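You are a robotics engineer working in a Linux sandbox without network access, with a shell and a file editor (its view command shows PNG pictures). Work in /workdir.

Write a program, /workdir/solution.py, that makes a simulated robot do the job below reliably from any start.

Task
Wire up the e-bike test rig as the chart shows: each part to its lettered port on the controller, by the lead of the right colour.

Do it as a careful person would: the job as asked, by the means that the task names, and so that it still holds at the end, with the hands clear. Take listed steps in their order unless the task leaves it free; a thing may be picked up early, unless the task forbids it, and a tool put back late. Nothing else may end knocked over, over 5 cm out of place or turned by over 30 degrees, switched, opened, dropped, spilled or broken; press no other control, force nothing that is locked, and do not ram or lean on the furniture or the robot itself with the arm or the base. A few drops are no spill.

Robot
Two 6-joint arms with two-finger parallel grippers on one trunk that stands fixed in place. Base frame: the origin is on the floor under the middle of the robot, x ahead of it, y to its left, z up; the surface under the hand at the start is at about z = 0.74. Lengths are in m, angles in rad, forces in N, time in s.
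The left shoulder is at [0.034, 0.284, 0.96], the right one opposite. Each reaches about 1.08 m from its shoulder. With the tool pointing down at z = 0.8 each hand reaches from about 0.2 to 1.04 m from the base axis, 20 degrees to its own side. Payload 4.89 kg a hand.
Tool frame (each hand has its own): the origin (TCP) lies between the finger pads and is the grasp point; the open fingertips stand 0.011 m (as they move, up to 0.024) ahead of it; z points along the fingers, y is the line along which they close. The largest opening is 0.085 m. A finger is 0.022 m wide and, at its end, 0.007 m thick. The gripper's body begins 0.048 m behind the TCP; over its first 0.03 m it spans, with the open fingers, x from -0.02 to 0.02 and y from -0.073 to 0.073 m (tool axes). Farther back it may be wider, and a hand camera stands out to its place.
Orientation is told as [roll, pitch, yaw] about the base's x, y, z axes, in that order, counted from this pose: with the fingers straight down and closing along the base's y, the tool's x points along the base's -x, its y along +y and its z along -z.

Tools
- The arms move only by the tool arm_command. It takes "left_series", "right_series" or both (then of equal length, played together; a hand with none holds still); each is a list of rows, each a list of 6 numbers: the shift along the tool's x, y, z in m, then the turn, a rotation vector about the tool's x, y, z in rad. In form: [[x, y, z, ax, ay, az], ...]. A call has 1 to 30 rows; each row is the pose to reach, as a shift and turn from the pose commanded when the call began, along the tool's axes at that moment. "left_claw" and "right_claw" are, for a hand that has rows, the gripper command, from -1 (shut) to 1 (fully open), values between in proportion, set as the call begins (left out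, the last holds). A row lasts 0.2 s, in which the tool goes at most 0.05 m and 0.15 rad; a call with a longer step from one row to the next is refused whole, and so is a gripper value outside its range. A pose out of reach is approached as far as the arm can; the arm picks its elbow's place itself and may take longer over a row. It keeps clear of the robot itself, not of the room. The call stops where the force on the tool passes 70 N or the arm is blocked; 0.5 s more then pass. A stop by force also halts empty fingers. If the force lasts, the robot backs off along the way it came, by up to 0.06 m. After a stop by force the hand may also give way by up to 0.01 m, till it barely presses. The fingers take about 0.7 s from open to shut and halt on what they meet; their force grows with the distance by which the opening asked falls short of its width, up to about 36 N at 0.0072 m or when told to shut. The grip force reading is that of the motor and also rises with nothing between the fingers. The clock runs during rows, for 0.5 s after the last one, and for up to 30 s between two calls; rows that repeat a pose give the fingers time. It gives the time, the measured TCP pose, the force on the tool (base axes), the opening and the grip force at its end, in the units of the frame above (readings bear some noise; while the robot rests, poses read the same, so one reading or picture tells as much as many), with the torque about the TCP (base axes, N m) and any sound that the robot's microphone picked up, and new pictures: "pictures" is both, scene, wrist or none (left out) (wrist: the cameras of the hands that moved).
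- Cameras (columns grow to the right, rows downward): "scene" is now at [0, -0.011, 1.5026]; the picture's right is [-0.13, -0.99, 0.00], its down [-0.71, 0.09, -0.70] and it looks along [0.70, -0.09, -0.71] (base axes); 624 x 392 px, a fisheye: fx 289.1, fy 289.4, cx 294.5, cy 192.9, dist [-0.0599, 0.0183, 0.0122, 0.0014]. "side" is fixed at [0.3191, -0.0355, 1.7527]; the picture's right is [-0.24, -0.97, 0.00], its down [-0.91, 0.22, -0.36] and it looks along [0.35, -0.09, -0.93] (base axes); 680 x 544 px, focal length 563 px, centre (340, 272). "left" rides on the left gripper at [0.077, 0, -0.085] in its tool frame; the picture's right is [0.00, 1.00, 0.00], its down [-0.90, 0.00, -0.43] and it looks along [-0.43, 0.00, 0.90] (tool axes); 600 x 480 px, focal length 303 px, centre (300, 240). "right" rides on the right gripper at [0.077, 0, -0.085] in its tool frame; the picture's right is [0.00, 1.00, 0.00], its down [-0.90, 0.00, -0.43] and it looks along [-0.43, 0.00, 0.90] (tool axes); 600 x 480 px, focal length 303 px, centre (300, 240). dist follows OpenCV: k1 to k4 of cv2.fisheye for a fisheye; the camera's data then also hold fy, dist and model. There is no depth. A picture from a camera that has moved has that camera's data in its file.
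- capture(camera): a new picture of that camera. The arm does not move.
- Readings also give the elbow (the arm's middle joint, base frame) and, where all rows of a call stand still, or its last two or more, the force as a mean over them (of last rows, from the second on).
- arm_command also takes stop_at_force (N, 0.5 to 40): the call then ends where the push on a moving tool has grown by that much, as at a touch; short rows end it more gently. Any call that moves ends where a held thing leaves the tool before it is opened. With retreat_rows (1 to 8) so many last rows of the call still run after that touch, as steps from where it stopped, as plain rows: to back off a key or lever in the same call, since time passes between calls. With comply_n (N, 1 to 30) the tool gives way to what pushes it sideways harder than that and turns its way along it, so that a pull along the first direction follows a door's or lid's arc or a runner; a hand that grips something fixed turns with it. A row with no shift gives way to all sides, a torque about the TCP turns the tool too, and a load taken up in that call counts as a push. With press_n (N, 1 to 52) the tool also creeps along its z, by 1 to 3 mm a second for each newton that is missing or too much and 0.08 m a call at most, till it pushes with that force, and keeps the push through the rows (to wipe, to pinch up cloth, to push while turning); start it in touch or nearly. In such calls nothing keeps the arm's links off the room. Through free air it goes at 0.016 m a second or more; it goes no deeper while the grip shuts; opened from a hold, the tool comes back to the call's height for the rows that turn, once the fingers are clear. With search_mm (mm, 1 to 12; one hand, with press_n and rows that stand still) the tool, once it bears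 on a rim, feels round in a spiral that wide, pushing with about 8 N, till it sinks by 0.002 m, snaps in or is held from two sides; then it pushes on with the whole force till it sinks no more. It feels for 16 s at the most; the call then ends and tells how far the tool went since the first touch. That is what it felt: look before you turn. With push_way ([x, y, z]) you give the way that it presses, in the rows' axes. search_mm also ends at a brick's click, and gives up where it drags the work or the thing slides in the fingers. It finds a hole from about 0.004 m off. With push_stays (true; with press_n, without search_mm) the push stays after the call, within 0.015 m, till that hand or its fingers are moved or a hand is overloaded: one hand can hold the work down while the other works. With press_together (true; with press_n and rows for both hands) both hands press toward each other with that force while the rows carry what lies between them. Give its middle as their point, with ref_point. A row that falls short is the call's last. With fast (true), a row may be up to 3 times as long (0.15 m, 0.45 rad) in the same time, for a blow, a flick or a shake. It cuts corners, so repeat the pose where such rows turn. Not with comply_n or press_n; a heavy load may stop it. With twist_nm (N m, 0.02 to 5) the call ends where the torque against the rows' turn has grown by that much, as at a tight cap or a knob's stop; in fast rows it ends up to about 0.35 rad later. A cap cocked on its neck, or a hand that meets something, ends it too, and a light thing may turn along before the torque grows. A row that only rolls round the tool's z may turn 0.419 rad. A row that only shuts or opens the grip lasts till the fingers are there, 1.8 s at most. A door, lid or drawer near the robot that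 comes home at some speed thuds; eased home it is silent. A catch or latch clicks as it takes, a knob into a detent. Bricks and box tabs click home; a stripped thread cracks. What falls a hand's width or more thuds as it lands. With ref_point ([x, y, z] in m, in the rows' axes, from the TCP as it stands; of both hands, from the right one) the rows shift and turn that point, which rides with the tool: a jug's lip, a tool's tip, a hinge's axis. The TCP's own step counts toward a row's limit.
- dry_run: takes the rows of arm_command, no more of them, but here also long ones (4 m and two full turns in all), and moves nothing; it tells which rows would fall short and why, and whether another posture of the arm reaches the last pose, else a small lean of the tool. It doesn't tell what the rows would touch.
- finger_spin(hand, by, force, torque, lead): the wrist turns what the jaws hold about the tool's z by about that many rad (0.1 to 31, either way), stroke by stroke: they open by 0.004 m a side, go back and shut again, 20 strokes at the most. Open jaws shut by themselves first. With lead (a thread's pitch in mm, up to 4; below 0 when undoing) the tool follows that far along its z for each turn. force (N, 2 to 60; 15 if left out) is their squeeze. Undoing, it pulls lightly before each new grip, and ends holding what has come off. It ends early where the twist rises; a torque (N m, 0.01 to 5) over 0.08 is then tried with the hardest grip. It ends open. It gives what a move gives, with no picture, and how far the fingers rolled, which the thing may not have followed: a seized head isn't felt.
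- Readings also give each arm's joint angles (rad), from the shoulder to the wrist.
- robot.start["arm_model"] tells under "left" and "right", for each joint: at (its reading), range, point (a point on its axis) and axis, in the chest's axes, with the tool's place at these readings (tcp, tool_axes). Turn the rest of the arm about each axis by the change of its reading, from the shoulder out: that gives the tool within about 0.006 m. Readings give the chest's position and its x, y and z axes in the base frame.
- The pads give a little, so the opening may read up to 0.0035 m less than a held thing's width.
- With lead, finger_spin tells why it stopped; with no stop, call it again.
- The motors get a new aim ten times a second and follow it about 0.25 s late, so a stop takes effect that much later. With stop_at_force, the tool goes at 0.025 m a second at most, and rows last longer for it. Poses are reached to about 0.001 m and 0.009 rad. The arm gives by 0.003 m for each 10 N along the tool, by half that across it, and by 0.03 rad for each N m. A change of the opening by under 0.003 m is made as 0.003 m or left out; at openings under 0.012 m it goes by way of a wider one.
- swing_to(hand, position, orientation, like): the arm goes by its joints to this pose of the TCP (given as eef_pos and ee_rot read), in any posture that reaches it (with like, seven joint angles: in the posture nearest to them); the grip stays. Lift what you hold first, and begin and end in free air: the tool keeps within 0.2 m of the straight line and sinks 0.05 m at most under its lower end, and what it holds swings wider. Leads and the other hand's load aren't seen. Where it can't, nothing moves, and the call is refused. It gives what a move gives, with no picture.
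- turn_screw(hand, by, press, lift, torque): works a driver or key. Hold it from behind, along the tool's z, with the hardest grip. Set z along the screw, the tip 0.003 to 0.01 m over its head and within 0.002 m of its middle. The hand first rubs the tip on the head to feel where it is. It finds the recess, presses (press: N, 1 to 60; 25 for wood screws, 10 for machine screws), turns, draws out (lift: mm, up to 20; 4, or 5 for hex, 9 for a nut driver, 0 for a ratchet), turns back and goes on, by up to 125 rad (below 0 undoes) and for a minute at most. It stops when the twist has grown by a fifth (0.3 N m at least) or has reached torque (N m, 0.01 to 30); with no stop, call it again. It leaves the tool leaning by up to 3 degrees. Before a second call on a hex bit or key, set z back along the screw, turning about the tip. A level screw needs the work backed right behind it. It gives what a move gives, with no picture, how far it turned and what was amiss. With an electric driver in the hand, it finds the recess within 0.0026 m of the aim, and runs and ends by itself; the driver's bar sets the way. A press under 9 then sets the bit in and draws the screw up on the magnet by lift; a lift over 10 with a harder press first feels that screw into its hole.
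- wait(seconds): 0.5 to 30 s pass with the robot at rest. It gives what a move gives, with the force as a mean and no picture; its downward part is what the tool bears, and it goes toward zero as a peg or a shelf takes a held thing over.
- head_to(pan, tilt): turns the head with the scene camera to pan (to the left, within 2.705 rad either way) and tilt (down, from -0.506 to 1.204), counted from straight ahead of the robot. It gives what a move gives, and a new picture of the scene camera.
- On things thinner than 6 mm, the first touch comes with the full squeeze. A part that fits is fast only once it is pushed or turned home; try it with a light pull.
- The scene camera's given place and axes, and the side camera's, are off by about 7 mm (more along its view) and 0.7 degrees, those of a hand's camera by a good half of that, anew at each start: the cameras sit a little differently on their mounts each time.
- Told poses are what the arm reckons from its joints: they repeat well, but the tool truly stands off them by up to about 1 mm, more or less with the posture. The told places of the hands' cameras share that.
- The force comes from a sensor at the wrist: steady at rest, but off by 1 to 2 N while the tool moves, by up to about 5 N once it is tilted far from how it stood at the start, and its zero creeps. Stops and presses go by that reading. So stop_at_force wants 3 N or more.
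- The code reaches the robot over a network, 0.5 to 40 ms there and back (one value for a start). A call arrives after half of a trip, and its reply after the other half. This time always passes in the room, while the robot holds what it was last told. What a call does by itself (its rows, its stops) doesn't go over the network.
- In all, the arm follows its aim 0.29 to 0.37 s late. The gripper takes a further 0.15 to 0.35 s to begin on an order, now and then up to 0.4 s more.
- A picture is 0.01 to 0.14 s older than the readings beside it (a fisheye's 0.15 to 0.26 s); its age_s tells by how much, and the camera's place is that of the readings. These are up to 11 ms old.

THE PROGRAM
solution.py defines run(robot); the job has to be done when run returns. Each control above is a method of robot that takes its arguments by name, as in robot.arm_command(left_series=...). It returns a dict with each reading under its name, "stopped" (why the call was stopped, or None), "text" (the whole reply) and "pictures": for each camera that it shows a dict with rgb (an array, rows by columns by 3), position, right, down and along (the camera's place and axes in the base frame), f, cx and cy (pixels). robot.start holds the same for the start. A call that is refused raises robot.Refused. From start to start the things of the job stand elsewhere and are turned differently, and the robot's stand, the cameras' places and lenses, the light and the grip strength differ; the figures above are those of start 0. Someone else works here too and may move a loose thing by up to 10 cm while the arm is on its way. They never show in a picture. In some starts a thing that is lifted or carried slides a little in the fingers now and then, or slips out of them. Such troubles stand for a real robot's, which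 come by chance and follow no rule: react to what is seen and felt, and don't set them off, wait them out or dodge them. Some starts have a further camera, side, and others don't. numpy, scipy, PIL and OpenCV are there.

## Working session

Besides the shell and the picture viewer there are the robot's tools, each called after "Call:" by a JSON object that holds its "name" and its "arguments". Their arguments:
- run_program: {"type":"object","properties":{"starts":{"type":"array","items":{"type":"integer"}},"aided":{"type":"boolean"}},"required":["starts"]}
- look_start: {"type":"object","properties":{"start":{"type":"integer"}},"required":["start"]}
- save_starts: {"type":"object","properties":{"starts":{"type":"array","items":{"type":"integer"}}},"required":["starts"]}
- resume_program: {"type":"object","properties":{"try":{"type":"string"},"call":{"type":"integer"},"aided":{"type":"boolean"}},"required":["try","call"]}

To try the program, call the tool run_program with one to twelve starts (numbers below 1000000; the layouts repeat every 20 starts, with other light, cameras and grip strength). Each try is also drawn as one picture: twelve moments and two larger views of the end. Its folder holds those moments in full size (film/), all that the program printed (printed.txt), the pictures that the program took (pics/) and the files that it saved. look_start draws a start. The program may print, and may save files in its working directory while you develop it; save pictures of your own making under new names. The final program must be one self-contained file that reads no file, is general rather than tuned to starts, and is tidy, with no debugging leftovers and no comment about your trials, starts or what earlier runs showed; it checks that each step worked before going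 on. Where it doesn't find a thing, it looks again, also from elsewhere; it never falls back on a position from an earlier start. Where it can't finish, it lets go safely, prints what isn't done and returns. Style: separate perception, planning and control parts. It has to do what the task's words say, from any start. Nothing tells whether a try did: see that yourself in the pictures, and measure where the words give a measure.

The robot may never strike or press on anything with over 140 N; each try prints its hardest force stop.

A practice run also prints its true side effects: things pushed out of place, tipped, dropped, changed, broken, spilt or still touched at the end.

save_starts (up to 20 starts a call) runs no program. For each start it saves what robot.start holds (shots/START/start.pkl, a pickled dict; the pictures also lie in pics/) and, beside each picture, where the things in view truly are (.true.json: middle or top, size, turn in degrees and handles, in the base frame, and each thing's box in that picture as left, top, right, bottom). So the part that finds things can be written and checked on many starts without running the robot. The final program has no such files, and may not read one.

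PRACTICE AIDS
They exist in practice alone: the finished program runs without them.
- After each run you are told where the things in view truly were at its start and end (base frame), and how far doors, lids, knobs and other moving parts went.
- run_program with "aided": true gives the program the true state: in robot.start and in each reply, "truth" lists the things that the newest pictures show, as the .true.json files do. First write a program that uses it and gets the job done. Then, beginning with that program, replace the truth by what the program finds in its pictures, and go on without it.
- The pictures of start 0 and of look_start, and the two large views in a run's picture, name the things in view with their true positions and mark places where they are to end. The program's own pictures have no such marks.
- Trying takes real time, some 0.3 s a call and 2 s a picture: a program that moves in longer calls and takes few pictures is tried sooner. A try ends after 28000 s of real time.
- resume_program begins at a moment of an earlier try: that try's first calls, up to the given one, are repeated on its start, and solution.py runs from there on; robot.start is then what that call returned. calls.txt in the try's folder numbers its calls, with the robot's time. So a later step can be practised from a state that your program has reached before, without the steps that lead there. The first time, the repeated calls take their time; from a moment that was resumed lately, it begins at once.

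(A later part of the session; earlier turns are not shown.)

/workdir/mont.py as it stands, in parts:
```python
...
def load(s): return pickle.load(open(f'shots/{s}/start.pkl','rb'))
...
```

View /workdir/v/a.png

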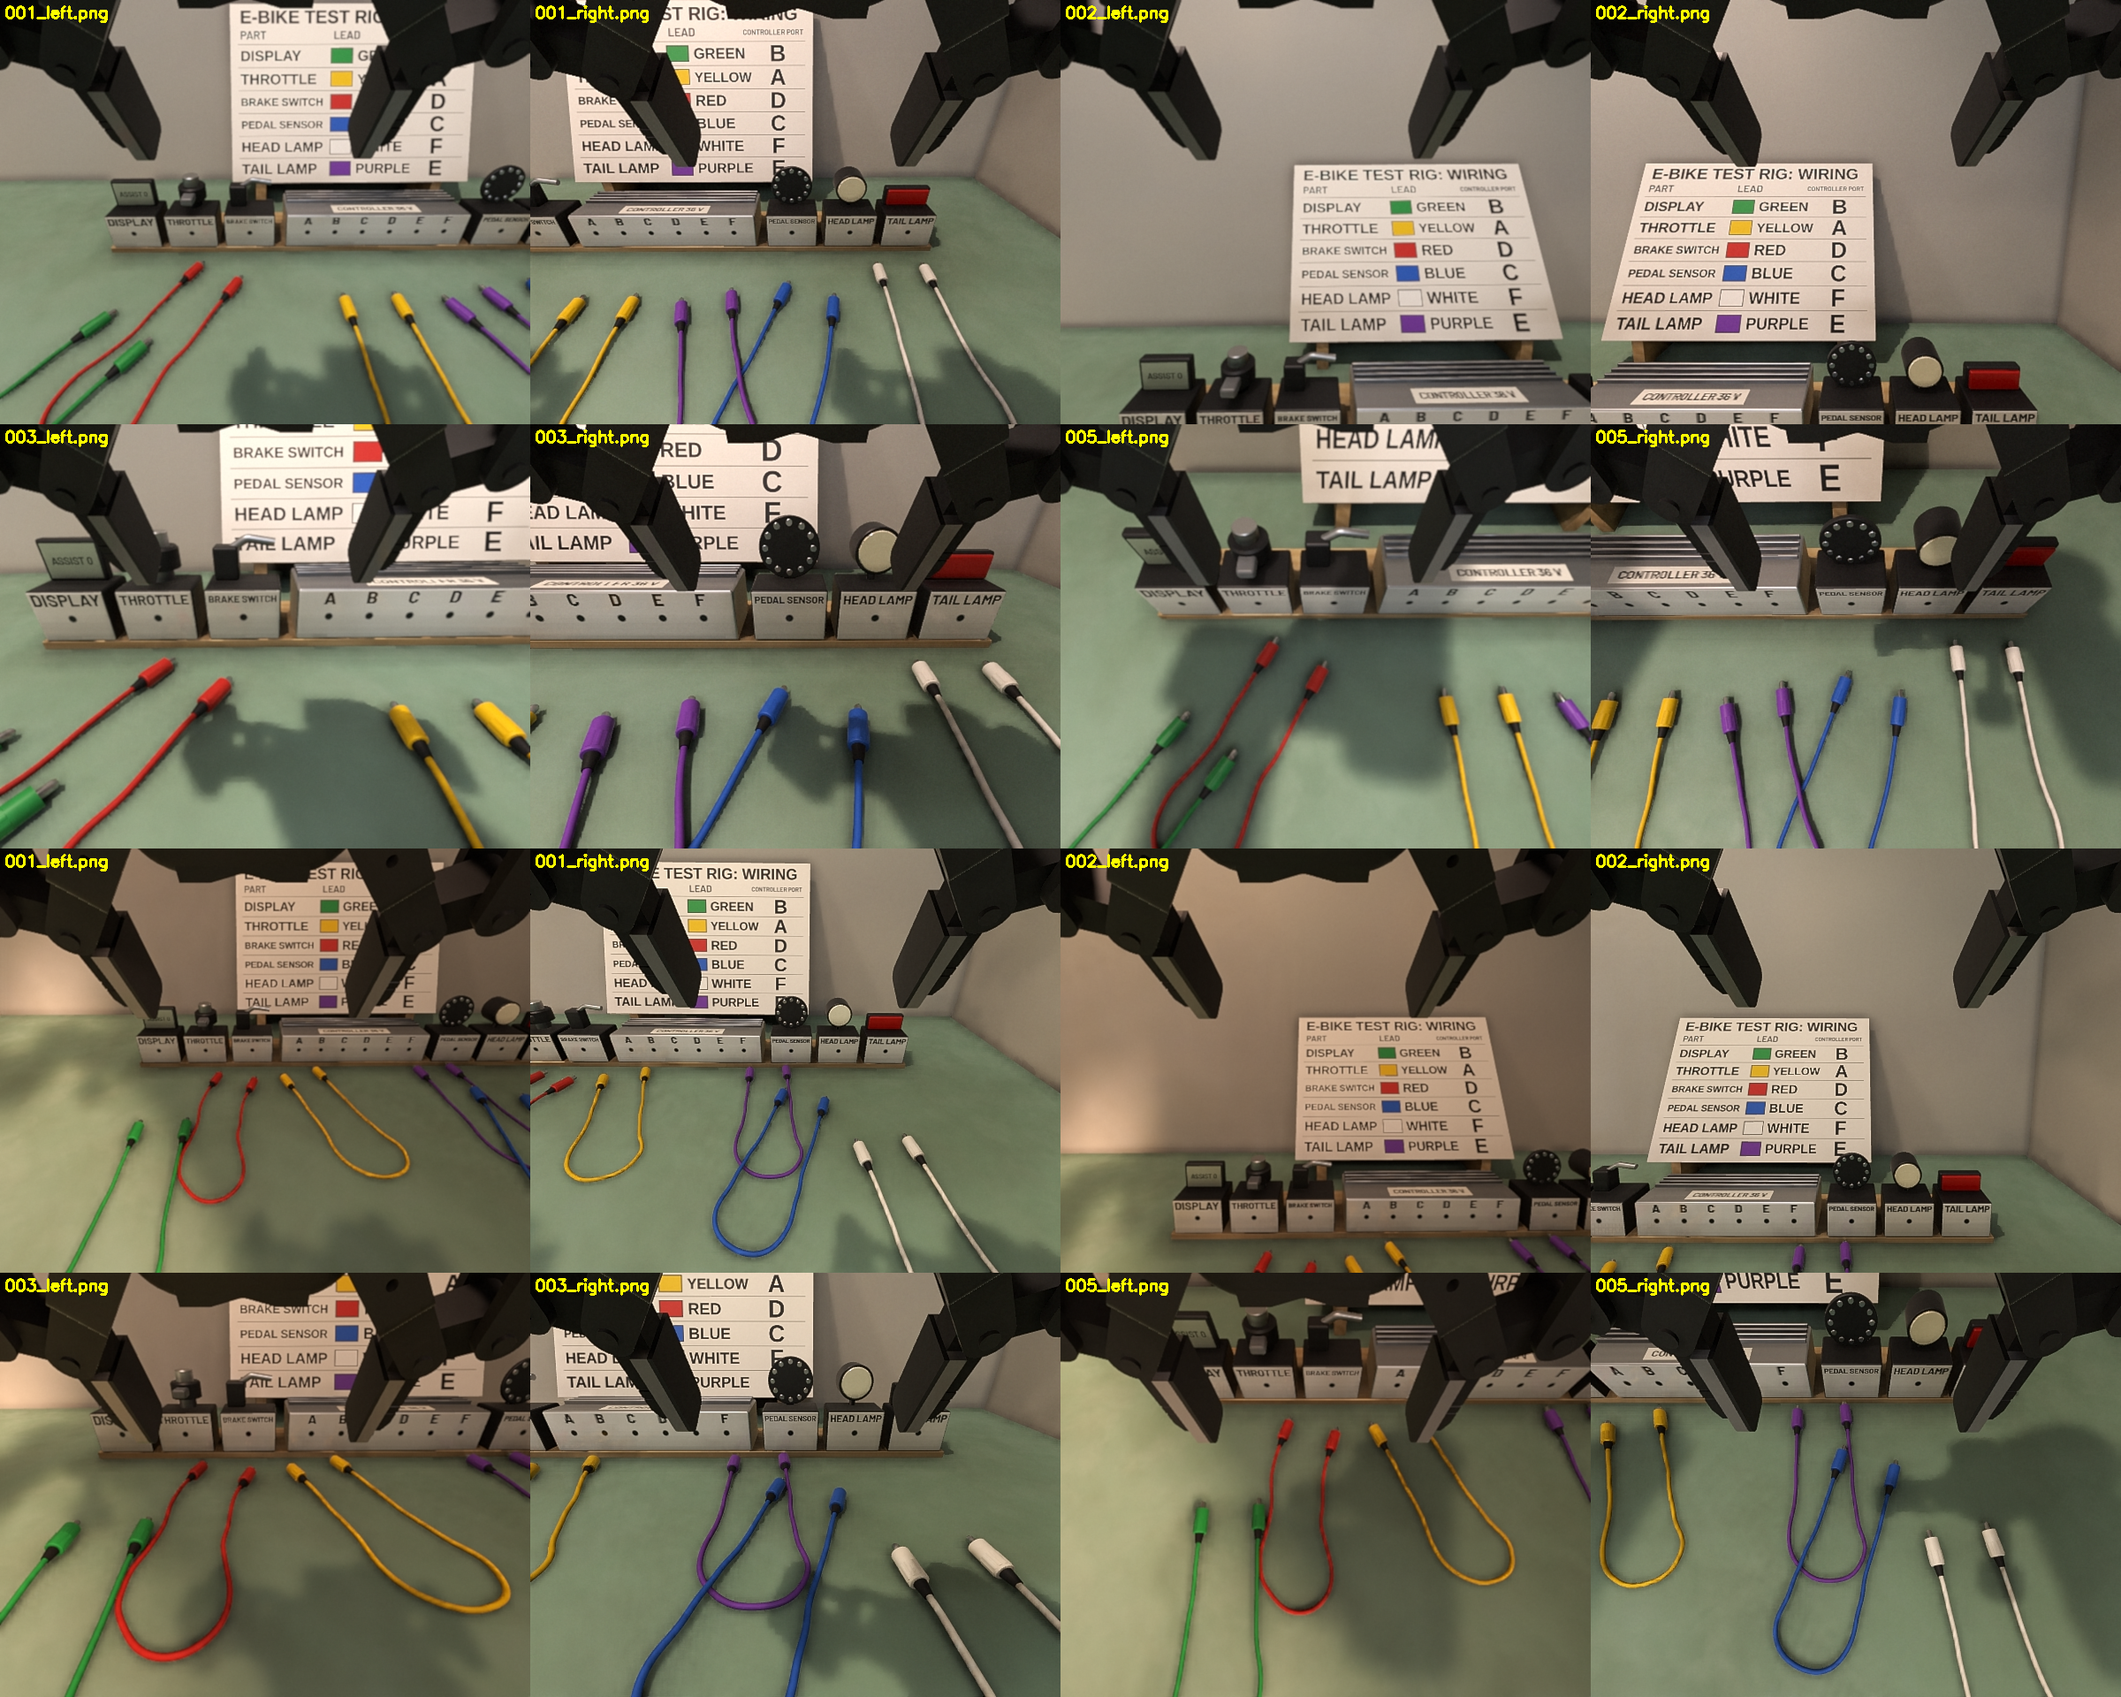

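Call:
{"name": "run_program", "arguments": {"starts": [30,31,32,33,34,35,36,37,38,39], "aided": true}}

```text
start 30: the program ran to its end; ended at 8 s after 4 calls; force stops 0; side effects: none; picture: runs/006_start30/film.png
truly, at the start (base frame, m): green lead middle [0.592, 0.205, 0.745]; green plug middle [0.656, 0.323, 0.747], turned -51.0 degrees; green plug middle [0.728, 0.183, 0.747], turned -80.0 degrees; yellow lead middle [0.577, -0.006, 0.744]; yellow plug middle [0.676, 0.061, 0.747], turned -67.0 degrees; yellow plug middle [0.695, 0.005, 0.746], turned -68.0 degrees; red lead middle [0.616, 0.148, 0.743]; red plug middle [0.734, 0.164, 0.746], turned -96.0 degrees; red plug middle [0.727, 0.103, 0.746], turned -99.0 degrees; blue lead middle [0.6, -0.209, 0.743]; blue plug middle [0.713, -0.171, 0.746], turned -86.0 degrees; blue plug middle [0.717, -0.231, 0.746], turned -86.0 degrees; white lead middle [0.606, -0.401, 0.743]; white plug middle [0.71, -0.343, 0.746], turned -76.0 degrees; white plug middle [0.725, -0.401, 0.746], turned -76.0 degrees; purple lead middle [0.628, -0.024, 0.744]
truly, at the end (base frame, m): green lead middle [0.592, 0.205, 0.745]; green plug middle [0.656, 0.323, 0.747], turned -51.0 degrees; green plug middle [0.728, 0.183, 0.747], turned -80.0 degrees; yellow lead middle [0.577, -0.006, 0.744]; yellow plug middle [0.676, 0.061, 0.747], turned -67.0 degrees; yellow plug middle [0.695, 0.005, 0.746], turned -68.0 degrees; red lead middle [0.616, 0.148, 0.743]; red plug middle [0.734, 0.164, 0.746], turned -96.0 degrees; red plug middle [0.727, 0.103, 0.746], turned -99.0 degrees; blue lead middle [0.6, -0.209, 0.743]; blue plug middle [0.713, -0.171, 0.746], turned -86.0 degrees; blue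 plug middle [0.717, -0.231, 0.746], turned -86.0 degrees; white lead middle [0.606, -0.401, 0.743]; white plug middle [0.71, -0.343, 0.746], turned -76.0 degrees; white plug middle [0.725, -0.401, 0.746], turned -76.0 degrees; purple lead middle [0.628, -0.024, 0.744]

start 31: the program ran to its end; ended at 9 s after 4 calls; force stops 0; side effects: none; picture: runs/006_start31/film.png
truly, at the start (base frame, m): green lead middle [0.609, 0.306, 0.743]; green plug middle [0.728, 0.32, 0.746], turned -98.0 degrees; green plug middle [0.719, 0.261, 0.746], turned -98.0 degrees; yellow lead middle [0.598, 0.002, 0.743]; yellow plug middle [0.703, 0.058, 0.746], turned -77.0 degrees; yellow plug middle [0.717, -0.001, 0.746], turned -77.0 degrees; red lead middle [0.584, 0.129, 0.743]; red plug middle [0.694, 0.177, 0.746], turned -81.0 degrees; red plug middle [0.703, 0.118, 0.746], turned -81.0 degrees; blue lead middle [0.523, -0.151, 0.744]; blue plug middle [0.621, -0.095, 0.746], turned -76.0 degrees; blue plug middle [0.648, -0.145, 0.746], turned -79.0 degrees; white lead middle [0.628, -0.214, 0.743]; white plug middle [0.746, -0.175, 0.746], turned -101.0 degrees; white plug middle [0.735, -0.234, 0.746], turned -101.0 degrees; purple lead middle [0.619, -0.137, 0.743]
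truly, at the end (base frame, m): green lead middle [0.609, 0.306, 0.743]; green plug middle [0.728, 0.32, 0.746], turned -98.0 degrees; green plug middle [0.719, 0.261, 0.746], turned -98.0 degrees; yellow lead middle [0.598, 0.002, 0.743]; yellow plug middle [0.703, 0.058, 0.746], turned -77.0 degrees; yellow plug middle [0.717, -0.001, 0.746], turned -77.0 degrees; red lead middle [0.584, 0.129, 0.743]; red plug middle [0.694, 0.177, 0.746], turned -81.0 degrees; red plug middle [0.703, 0.118, 0.746], turned -81.0 degrees; blue lead middle [0.523, -0.151, 0.744]; blue plug middle [0.621, -0.095, 0.746], turned -76.0 degrees; blue plug middle [0.648, -0.145, 0.746], turned -79.0 degrees; white lead middle [0.628, -0.214, 0.743]; white plug middle [0.746, -0.175, 0.746], turned -101.0 degrees; white plug middle [0.735, -0.234, 0.746], turned -101.0 degrees; purple lead middle [0.619, -0.137, 0.743]

start 32: the program ran to its end; ended at 9 s after 4 calls; force stops 0; side effects: none; picture: runs/006_start32/film.png
truly, at the start (base frame, m): green lead middle [0.645, 0.381, 0.743]; green plug middle [0.758, 0.342, 0.746], turned -124.0 degrees; green plug middle [0.725, 0.292, 0.746], turned -124.0 degrees; yellow lead middle [0.725, 0.047, 0.743]; yellow plug middle [0.845, 0.051, 0.746], turned -104.0 degrees; yellow plug middle [0.831, -0.008, 0.746], turned -103.0 degrees; red lead middle [0.633, 0.097, 0.744]; red plug middle [0.735, 0.167, 0.746], turned -70.0 degrees; red plug middle [0.754, 0.089, 0.746], turned -77.0 degrees; blue lead middle [0.713, -0.259, 0.743]; blue plug middle [0.8, -0.178, 0.746], turned -61.0 degrees; blue plug middle [0.828, -0.231, 0.746], turned -61.0 degrees; white lead middle [0.654, -0.393, 0.743]; white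 plug middle [0.757, -0.333, 0.746], turned -74.0 degrees; white plug middle [0.773, -0.391, 0.746], turned -74.0 degrees; purple lead middle [0.726, -0.108, 0.743]
truly, at the end (base frame, m): green lead middle [0.645, 0.381, 0.743]; green plug middle [0.758, 0.342, 0.746], turned -124.0 degrees; green plug middle [0.725, 0.292, 0.746], turned -124.0 degrees; yellow lead middle [0.725, 0.047, 0.743]; yellow plug middle [0.845, 0.051, 0.746], turned -104.0 degrees; yellow plug middle [0.831, -0.008, 0.746], turned -103.0 degrees; red lead middle [0.633, 0.097, 0.744]; red plug middle [0.735, 0.167, 0.746], turned -70.0 degrees; red plug middle [0.754, 0.089, 0.746], turned -77.0 degrees; blue lead middle [0.713, -0.259, 0.743]; blue plug middle [0.8, -0.178, 0.746], turned -61.0 degrees; blue plug middle [0.828, -0.231, 0.746], turned -61.0 degrees; white lead middle [0.654, -0.393, 0.743]; white plug middle [0.757, -0.333, 0.746], turned -74.0 degrees; white plug middle [0.773, -0.391, 0.746], turned -74.0 degrees; purple lead middle [0.726, -0.108, 0.743]

start 33: the program ran to its end; ended at 9 s after 4 calls; force stops 0; side effects: none; picture: runs/006_start33/film.png
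truly, at the start (base frame, m): green lead middle [0.577, 0.381, 0.743]; green plug middle [0.69, 0.341, 0.746], turned -124.0 degrees; green plug middle [0.656, 0.291, 0.746], turned -124.0 degrees; yellow lead middle [0.535, 0.051, 0.744]; yellow plug middle [0.658, 0.081, 0.746], turned -87.0 degrees; yellow plug middle [0.642, 0.024, 0.747], turned -84.0 degrees; red lead middle [0.547, 0.152, 0.743]; red plug middle [0.653, 0.207, 0.746], turned -78.0 degrees; red plug middle [0.666, 0.148, 0.746], turned -78.0 degrees; blue lead middle [0.49, -0.092, 0.743]; blue plug middle [0.609, -0.085, 0.746], turned -101.0 degrees; blue plug middle [0.597, -0.144, 0.746], turned -101.0 degrees; white lead middle [0.575, -0.344, 0.743]; white plug middle [0.673, -0.277, 0.746], turned -70.0 degrees; white plug middle [0.693, -0.333, 0.746], turned -70.0 degrees; purple lead middle [0.618, -0.023, 0.743]
truly, at the end (base frame, m): green lead middle [0.577, 0.381, 0.743]; green plug middle [0.69, 0.341, 0.746], turned -124.0 degrees; green plug middle [0.656, 0.291, 0.746], turned -124.0 degrees; yellow lead middle [0.535, 0.051, 0.744]; yellow plug middle [0.658, 0.081, 0.746], turned -87.0 degrees; yellow plug middle [0.642, 0.024, 0.747], turned -84.0 degrees; red lead middle [0.547, 0.152, 0.743]; red plug middle [0.653, 0.207, 0.746], turned -78.0 degrees; red plug middle [0.666, 0.148, 0.746], turned -78.0 degrees; blue lead middle [0.49, -0.092, 0.743]; blue plug middle [0.609, -0.085, 0.746], turned -101.0 degrees; blue plug middle [0.597, -0.144, 0.746], turned -101.0 degrees; white lead middle [0.575, -0.344, 0.743]; white plug middle [0.673, -0.277, 0.746], turned -70.0 degrees; white plug middle [0.693, -0.333, 0.746], turned -70.0 degrees; purple lead middle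 [0.618, -0.023, 0.743]

start 34: the program ran to its end; ended at 9 s after 4 calls; force stops 0; side effects: none; picture: runs/006_start34/film.png
truly, at the start (base frame, m): green lead middle [0.493, 0.219, 0.743]; green plug middle [0.611, 0.234, 0.746], turned -97.0 degrees; green plug middle [0.603, 0.175, 0.746], turned -97.0 degrees; yellow lead middle [0.564, 0.029, 0.743]; yellow plug middle [0.665, 0.094, 0.746], turned -72.0 degrees; yellow plug middle [0.683, 0.037, 0.746], turned -72.0 degrees; red lead middle [0.628, 0.155, 0.745]; red plug middle [0.718, 0.232, 0.746], turned -64.0 degrees; red plug middle [0.745, 0.178, 0.746], turned -64.0 degrees; blue lead middle [0.524, -0.202, 0.745]; blue plug middle [0.639, -0.162, 0.747], turned -81.0 degrees; blue plug middle [0.638, -0.222, 0.746], turned -84.0 degrees; white lead middle [0.488, -0.273, 0.743]; white plug middle [0.607, -0.274, 0.746], turned -102.0 degrees; white plug middle [0.591, -0.332, 0.746], turned -106.0 degrees; purple lead middle [0.632, -0.157, 0.743]
truly, at the end (base frame, m): green lead middle [0.493, 0.219, 0.743]; green plug middle [0.611, 0.234, 0.746], turned -97.0 degrees; green plug middle [0.603, 0.175, 0.746], turned -97.0 degrees; yellow lead middle [0.564, 0.029, 0.743]; yellow plug middle [0.665, 0.094, 0.746], turned -72.0 degrees; yellow plug middle [0.683, 0.037, 0.746], turned -72.0 degrees; red lead middle [0.628, 0.155, 0.745]; red plug middle [0.718, 0.232, 0.746], turned -64.0 degrees; red plug middle [0.745, 0.178, 0.746], turned -64.0 degrees; blue lead middle [0.524, -0.202, 0.745]; blue plug middle [0.639, -0.162, 0.747], turned -81.0 degrees; blue plug middle [0.638, -0.222, 0.746], turned -84.0 degrees; white lead middle [0.488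, -0.273, 0.743]; white plug middle [0.607, -0.274, 0.746], turned -102.0 degrees; white plug middle [0.591, -0.332, 0.746], turned -106.0 degrees; purple lead middle [0.632, -0.157, 0.743]

start 35: the program ran to its end; ended at 9 s after 4 calls; force stops 0; side effects: none; picture: runs/006_start35/film.png
truly, at the start (base frame, m): green lead middle [0.582, 0.325, 0.743]; green plug middle [0.701, 0.334, 0.746], turned -100.0 degrees; green plug middle [0.69, 0.275, 0.746], turned -100.0 degrees; yellow lead middle [0.596, 0.109, 0.743]; yellow plug middle [0.714, 0.092, 0.746], turned -113.0 degrees; yellow plug middle [0.69, 0.037, 0.746], turned -113.0 degrees; red lead middle [0.526, 0.222, 0.743]; red plug middle [0.638, 0.181, 0.746], turned -125.0 degrees; red plug middle [0.603, 0.131, 0.747], turned -125.0 degrees; blue lead middle [0.56, -0.278, 0.743]; blue plug middle [0.648, -0.198, 0.746], turned -61.0 degrees; blue plug middle [0.676, -0.251, 0.746], turned -62.0 degrees; white lead middle [0.499, -0.376, 0.744]; white plug middle [0.582, -0.283, 0.747], turned -54.0 degrees; white plug middle [0.61, -0.343, 0.746], turned -57.0 degrees; purple lead middle [0.592, -0.034, 0.743]
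truly, at the end (base frame, m): green lead middle [0.582, 0.325, 0.743]; green plug middle [0.701, 0.334, 0.746], turned -100.0 degrees; green plug middle [0.69, 0.275, 0.746], turned -100.0 degrees; yellow lead middle [0.596, 0.109, 0.743]; yellow plug middle [0.714, 0.092, 0.746], turned -113.0 degrees; yellow plug middle [0.69, 0.037, 0.746], turned -113.0 degrees; red lead middle [0.526, 0.222, 0.743]; red plug middle [0.638, 0.181, 0.746], turned -125.0 degrees; red plug middle [0.603, 0.131, 0.747], turned -125.0 degrees; blue lead middle [0.56, -0.278, 0.743]; blue plug middle [0.648, -0.198, 0.746], turned -61.0 degrees; blue plug middle [0.676, -0.251, 0.746], turned -62.0 degrees; white lead middle [0.499, -0.376, 0.744]; white plug middle [0.582, -0.283, 0.747], turned -54.0 degrees; white plug middle [0.61, -0.343, 0.746], turned -57.0 degrees; purple lead middle [0.592, -0.034, 0.743]

start 36: the program ran to its end; ended at 9 s after 4 calls; force stops 0; side effects: none; picture: runs/006_start36/film.png
truly, at the start (base frame, m): green lead middle [0.645, 0.239, 0.743]; green plug middle [0.763, 0.256, 0.746], turned -96.0 degrees; green plug middle [0.756, 0.196, 0.746], turned -96.0 degrees; yellow lead middle [0.672, 0.002, 0.743]; yellow plug middle [0.791, -0.001, 0.746], turned -106.0 degrees; yellow plug middle [0.775, -0.059, 0.746], turned -106.0 degrees; red lead middle [0.572, 0.006, 0.744]; red plug middle [0.677, 0.058, 0.747], turned -77.0 degrees; red plug middle [0.691, 0.011, 0.747], turned -79.0 degrees; blue lead middle [0.58, -0.278, 0.743]; blue plug middle [0.695, -0.247, 0.746], turned -89.0 degrees; blue plug middle [0.696, -0.307, 0.746], turned -89.0 degrees; white lead middle [0.675, -0.347, 0.743]; white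 plug middle [0.794, -0.325, 0.746], turned -99.0 degrees; white plug middle [0.785, -0.384, 0.746], turned -99.0 degrees; purple lead middle [0.65, -0.147, 0.743]
truly, at the end (base frame, m): green lead middle [0.645, 0.239, 0.743]; green plug middle [0.763, 0.256, 0.746], turned -96.0 degrees; green plug middle [0.756, 0.196, 0.746], turned -96.0 degrees; yellow lead middle [0.672, 0.002, 0.743]; yellow plug middle [0.791, -0.001, 0.746], turned -106.0 degrees; yellow plug middle [0.775, -0.059, 0.746], turned -106.0 degrees; red lead middle [0.572, 0.006, 0.744]; red plug middle [0.677, 0.058, 0.747], turned -77.0 degrees; red plug middle [0.691, 0.011, 0.747], turned -79.0 degrees; blue lead middle [0.58, -0.278, 0.743]; blue plug middle [0.695, -0.247, 0.746], turned -89.0 degrees; blue plug middle [0.696, -0.307, 0.746], turned -89.0 degrees; white lead middle [0.675, -0.347, 0.743]; white plug middle [0.794, -0.325, 0.746], turned -99.0 degrees; white plug middle [0.785, -0.384, 0.746], turned -99.0 degrees; purple lead middle [0.65, -0.147, 0.743]

start 37: the program ran to its end; ended at 8 s after 4 calls; force stops 0; side effects: none; picture: runs/006_start37/film.png
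truly, at the start (base frame, m): green lead middle [0.494, 0.254, 0.743]; green plug middle [0.605, 0.297, 0.746], turned -84.0 degrees; green plug middle [0.612, 0.237, 0.746], turned -84.0 degrees; yellow lead middle [0.578, 0.026, 0.743]; yellow plug middle [0.687, 0.074, 0.746], turned -81.0 degrees; yellow plug middle [0.696, 0.015, 0.746], turned -81.0 degrees; red lead middle [0.529, 0.155, 0.743]; red plug middle [0.647, 0.17, 0.746], turned -97.0 degrees; red plug middle [0.639, 0.111, 0.746], turned -97.0 degrees; blue lead middle [0.504, -0.226, 0.744]; blue plug middle [0.607, -0.169, 0.746], turned -74.0 degrees; blue plug middle [0.623, -0.225, 0.746], turned -79.0 degrees; white lead middle [0.564, -0.257, 0.743]; white plug middle [0.681, -0.279, 0.746], turned -115.0 degrees; white plug middle [0.656, -0.333, 0.746], turned -115.0 degrees; purple lead middle [0.578, -0.059, 0.743]
truly, at the end (base frame, m): green lead middle [0.494, 0.254, 0.743]; green plug middle [0.605, 0.297, 0.746], turned -84.0 degrees; green plug middle [0.612, 0.237, 0.746], turned -84.0 degrees; yellow lead middle [0.578, 0.026, 0.743]; yellow plug middle [0.687, 0.074, 0.746], turned -81.0 degrees; yellow plug middle [0.696, 0.015, 0.746], turned -81.0 degrees; red lead middle [0.529, 0.155, 0.743]; red plug middle [0.647, 0.17, 0.746], turned -97.0 degrees; red plug middle [0.639, 0.111, 0.746], turned -97.0 degrees; blue lead middle [0.504, -0.226, 0.744]; blue plug middle [0.607, -0.169, 0.746], turned -74.0 degrees; blue plug middle [0.623, -0.225, 0.746], turned -79.0 degrees; white lead middle [0.564, -0.257, 0.743]; white plug middle [0.681, -0.279, 0.746], turned -115.0 degrees; white plug middle [0.656, -0.333, 0.746], turned -115.0 degrees; purple lead middle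 [0.578, -0.059, 0.743]

start 38: the program ran to its end; ended at 8 s after 4 calls; force stops 0; side effects: none; picture: runs/006_start38/film.png
truly, at the start (base frame, m): green lead middle [0.622, 0.202, 0.743]; green plug middle [0.717, 0.276, 0.746], turned -67.0 degrees; green plug middle [0.74, 0.221, 0.746], turned -67.0 degrees; yellow lead middle [0.588, -0.048, 0.743]; yellow plug middle [0.707, -0.044, 0.746], turned -103.0 degrees; yellow plug middle [0.694, -0.103, 0.746], turned -103.0 degrees; red lead middle [0.586, 0.072, 0.743]; red plug middle [0.688, 0.134, 0.746], turned -73.0 degrees; red plug middle [0.705, 0.076, 0.746], turned -73.0 degrees; blue lead middle [0.577, -0.343, 0.743]; blue plug middle [0.658, -0.255, 0.746], turned -57.0 degrees; blue plug middle [0.691, -0.306, 0.746], turned -57.0 degrees; white lead middle [0.552, -0.491, 0.743]; white plug middle [0.646, -0.417, 0.746], turned -66.0 degrees; white plug middle [0.67, -0.472, 0.746], turned -66.0 degrees; purple lead middle [0.631, -0.155, 0.743]
truly, at the end (base frame, m): green lead middle [0.622, 0.202, 0.743]; green plug middle [0.717, 0.276, 0.746], turned -67.0 degrees; green plug middle [0.74, 0.221, 0.746], turned -67.0 degrees; yellow lead middle [0.588, -0.048, 0.743]; yellow plug middle [0.707, -0.044, 0.746], turned -103.0 degrees; yellow plug middle [0.694, -0.103, 0.746], turned -103.0 degrees; red lead middle [0.586, 0.072, 0.743]; red plug middle [0.688, 0.134, 0.746], turned -73.0 degrees; red plug middle [0.705, 0.076, 0.746], turned -73.0 degrees; blue lead middle [0.577, -0.343, 0.743]; blue plug middle [0.658, -0.255, 0.746], turned -57.0 degrees; blue plug middle [0.691, -0.306, 0.746], turned -57.0 degrees; white lead middle [0.552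, -0.491, 0.743]; white plug middle [0.646, -0.417, 0.746], turned -66.0 degrees; white plug middle [0.67, -0.472, 0.746], turned -66.0 degrees; purple lead middle [0.631, -0.155, 0.743]

start 39: the program ran to its end; ended at 8 s after 4 calls; force stops 0; side effects: none; picture: runs/006_start39/film.png
truly, at the start (base frame, m): green lead middle [0.478, 0.212, 0.743]; green plug middle [0.593, 0.243, 0.746], turned -89.0 degrees; green plug middle [0.594, 0.183, 0.746], turned -89.0 degrees; yellow lead middle [0.546, 0.066, 0.743]; yellow plug middle [0.665, 0.058, 0.746], turned -109.0 degrees; yellow plug middle [0.646, 0.001, 0.746], turned -109.0 degrees; red lead middle [0.598, 0.185, 0.744]; red plug middle [0.717, 0.171, 0.746], turned -114.0 degrees; red plug middle [0.693, 0.116, 0.746], turned -114.0 degrees; blue lead middle [0.555, -0.245, 0.743]; blue plug middle [0.666, -0.201, 0.746], turned -83.0 degrees; blue plug middle [0.674, -0.261, 0.746], turned -82.0 degrees; white lead middle [0.506, -0.33, 0.743]; white plug middle [0.603, -0.259, 0.746], turned -67.0 degrees; white plug middle [0.625, -0.318, 0.746], turned -69.0 degrees; purple lead middle [0.592, -0.051, 0.743]
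truly, at the end (base frame, m): green lead middle [0.478, 0.212, 0.743]; green plug middle [0.593, 0.243, 0.746], turned -89.0 degrees; green plug middle [0.594, 0.183, 0.746], turned -89.0 degrees; yellow lead middle [0.546, 0.066, 0.743]; yellow plug middle [0.665, 0.058, 0.746], turned -109.0 degrees; yellow plug middle [0.646, 0.001, 0.746], turned -109.0 degrees; red lead middle [0.598, 0.185, 0.744]; red plug middle [0.717, 0.171, 0.746], turned -114.0 degrees; red plug middle [0.693, 0.116, 0.746], turned -114.0 degrees; blue lead middle [0.555, -0.245, 0.743]; blue plug middle [0.666, -0.201, 0.746], turned -83.0 degrees; blue plug middle [0.674, -0.261, 0.746], turned -82.0 degrees; white lead middle [0.506, -0.33, 0.743]; white plug middle [0.603, -0.259, 0.746], turned -67.0 degrees; white plug middle [0.625, -0.318, 0.746], turned -69.0 degrees; purple lead middle [0.592, -0.051, 0.743]
```

```bash
cd /workdir; mkdir -p src; cat > data.py <<'E'
import json,glob,cv2,numpy as np,os
def pic(path):
    d=json.load(open(path[:-4]+'.json')); d={k:(np.array(v) if isinstance(v,list) else v) for k,v in d.items()}
    d['rgb']=cv2.imread(path)[...,::-1].copy(); return d
def rundir(s): return glob.glob(f'runs/00[56]_start{s}')[0]
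def pics(s,hand): return [pic(p) for p in sorted(glob.glob(rundir(s)+f'/pics/*_{hand}.png'))]
def truth(s):
    T={}
    for f in glob.glob(f'shots/{s%20}/pics/*.true.json'):
        for t in json.load(open(f))['things']:
            if 'plug' in t['name']: T[(t['name'],tuple(t['centre']))]=t
    return list(T.values())
E
python3 - <<'E'
from data import *
import collections
col={'green':(0,160,0),'red':(255,0,0),'yellow':(230,190,0),'blue':(0,60,255),'white':(120,120,120),'purple':(160,0,200),'table':(0,200,200)}
S=collections.defaultdict(list)
for s in range(20,40):
  for h in ('left','right'):
    for p in pics(s,h):
        B=np.array([p['right'],p['down'],p['along']]); im=p['rgb'].astype(float)
        L=np.log(im+8)
        H,W=im.shape[:2]; v,u=np.mgrid[:H,:W]; ray=np.stack([(u-300)/p['f'],(v-240)/p['f'],np.ones_like(u)],-1)@B
        t=(0.74-p['position'][2])/np.minimum(ray[...,2],-1e-3); X=p['position']+ray*t[...,None]
        m=(X[...,0]<0.75)&(abs(X[...,1])<0.5)&(v<290)
        if m.sum()<10000: continue
        ref=np.median(L[m]-L[m][:,1:2],0); g=np.median(L[m][:,1])
        idx=np.random.choice(m.sum(),60); q=L[m][idx]-ref; S['table']+=list(np.c_[q[:,0]-q[:,1],q[:,2]-q[:,1],q[:,1]-g])
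        S['ref'].append([ref[0],ref[2],g])
        for T in truth(s):
            c=B@(np.array(T['centre'])-p['position']); uv=(c[:2]/c[2]*p['f']+[300,240]).round().astype(int)
            if 5<uv[0]<595 and 5<uv[1]<290 and c[2]>0:
                r=int(0.003/c[2]*p['f'])
                q=L[uv[1]-r:uv[1]+r+1,uv[0]-r:uv[0]+r+1].reshape(-1,3); q=q[np.random.choice(len(q),6)]-ref
                S[T['name'].split()[0]]+=list(np.c_[q[:,0]-q[:,1],q[:,2]-q[:,1],q[:,1]-g])
print(np.percentile(S.pop('ref'),[0,10,50,90,100],axis=0).round(2))
im=np.full((700,1400,3),255,np.uint8)
for k,v in S.items():
    v=np.array(v); print(k,np.percentile(v,[10,50,90],axis=0).round(2).tolist())
    for a in v:
        cv2.circle(im,(int(300+a[0]*170),int(350-a[1]*170)),1,col[k],-1); cv2.circle(im,(int(1000+a[0]*170),int(300-a[2]*170)),1,col[k],-1)
cv2.imwrite('v/a.png',im[...,::-1])
E
```

```text
[[-0.18 -0.3   4.63]
 [-0.16 -0.25  4.79]
 [-0.1  -0.19  4.98]
 [-0.05 -0.13  5.18]
 [ 0.01 -0.09  5.29]]
table [[-0.04, -0.03, -0.51], [0.0, -0.0, 0.0], [0.03, 0.03, 0.17]]
green [[-0.85, -0.56, -0.68], [-0.73, -0.5, -0.17], [-0.41, -0.32, 0.05]]
yellow [[0.2, -1.69, -0.46], [0.35, -1.33, 0.08], [0.4, -0.55, 0.29]]
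red [[0.86, -0.05, -1.44], [1.34, 0.01, -1.1], [1.45, 0.06, -0.75]]
blue [[-0.44, 0.66, -0.74], [-0.36, 0.77, -0.48], [-0.22, 0.83, -0.31]]
white [[0.08, 0.06, -0.03], [0.17, 0.1, 0.34], [0.19, 0.13, 0.48]]
```

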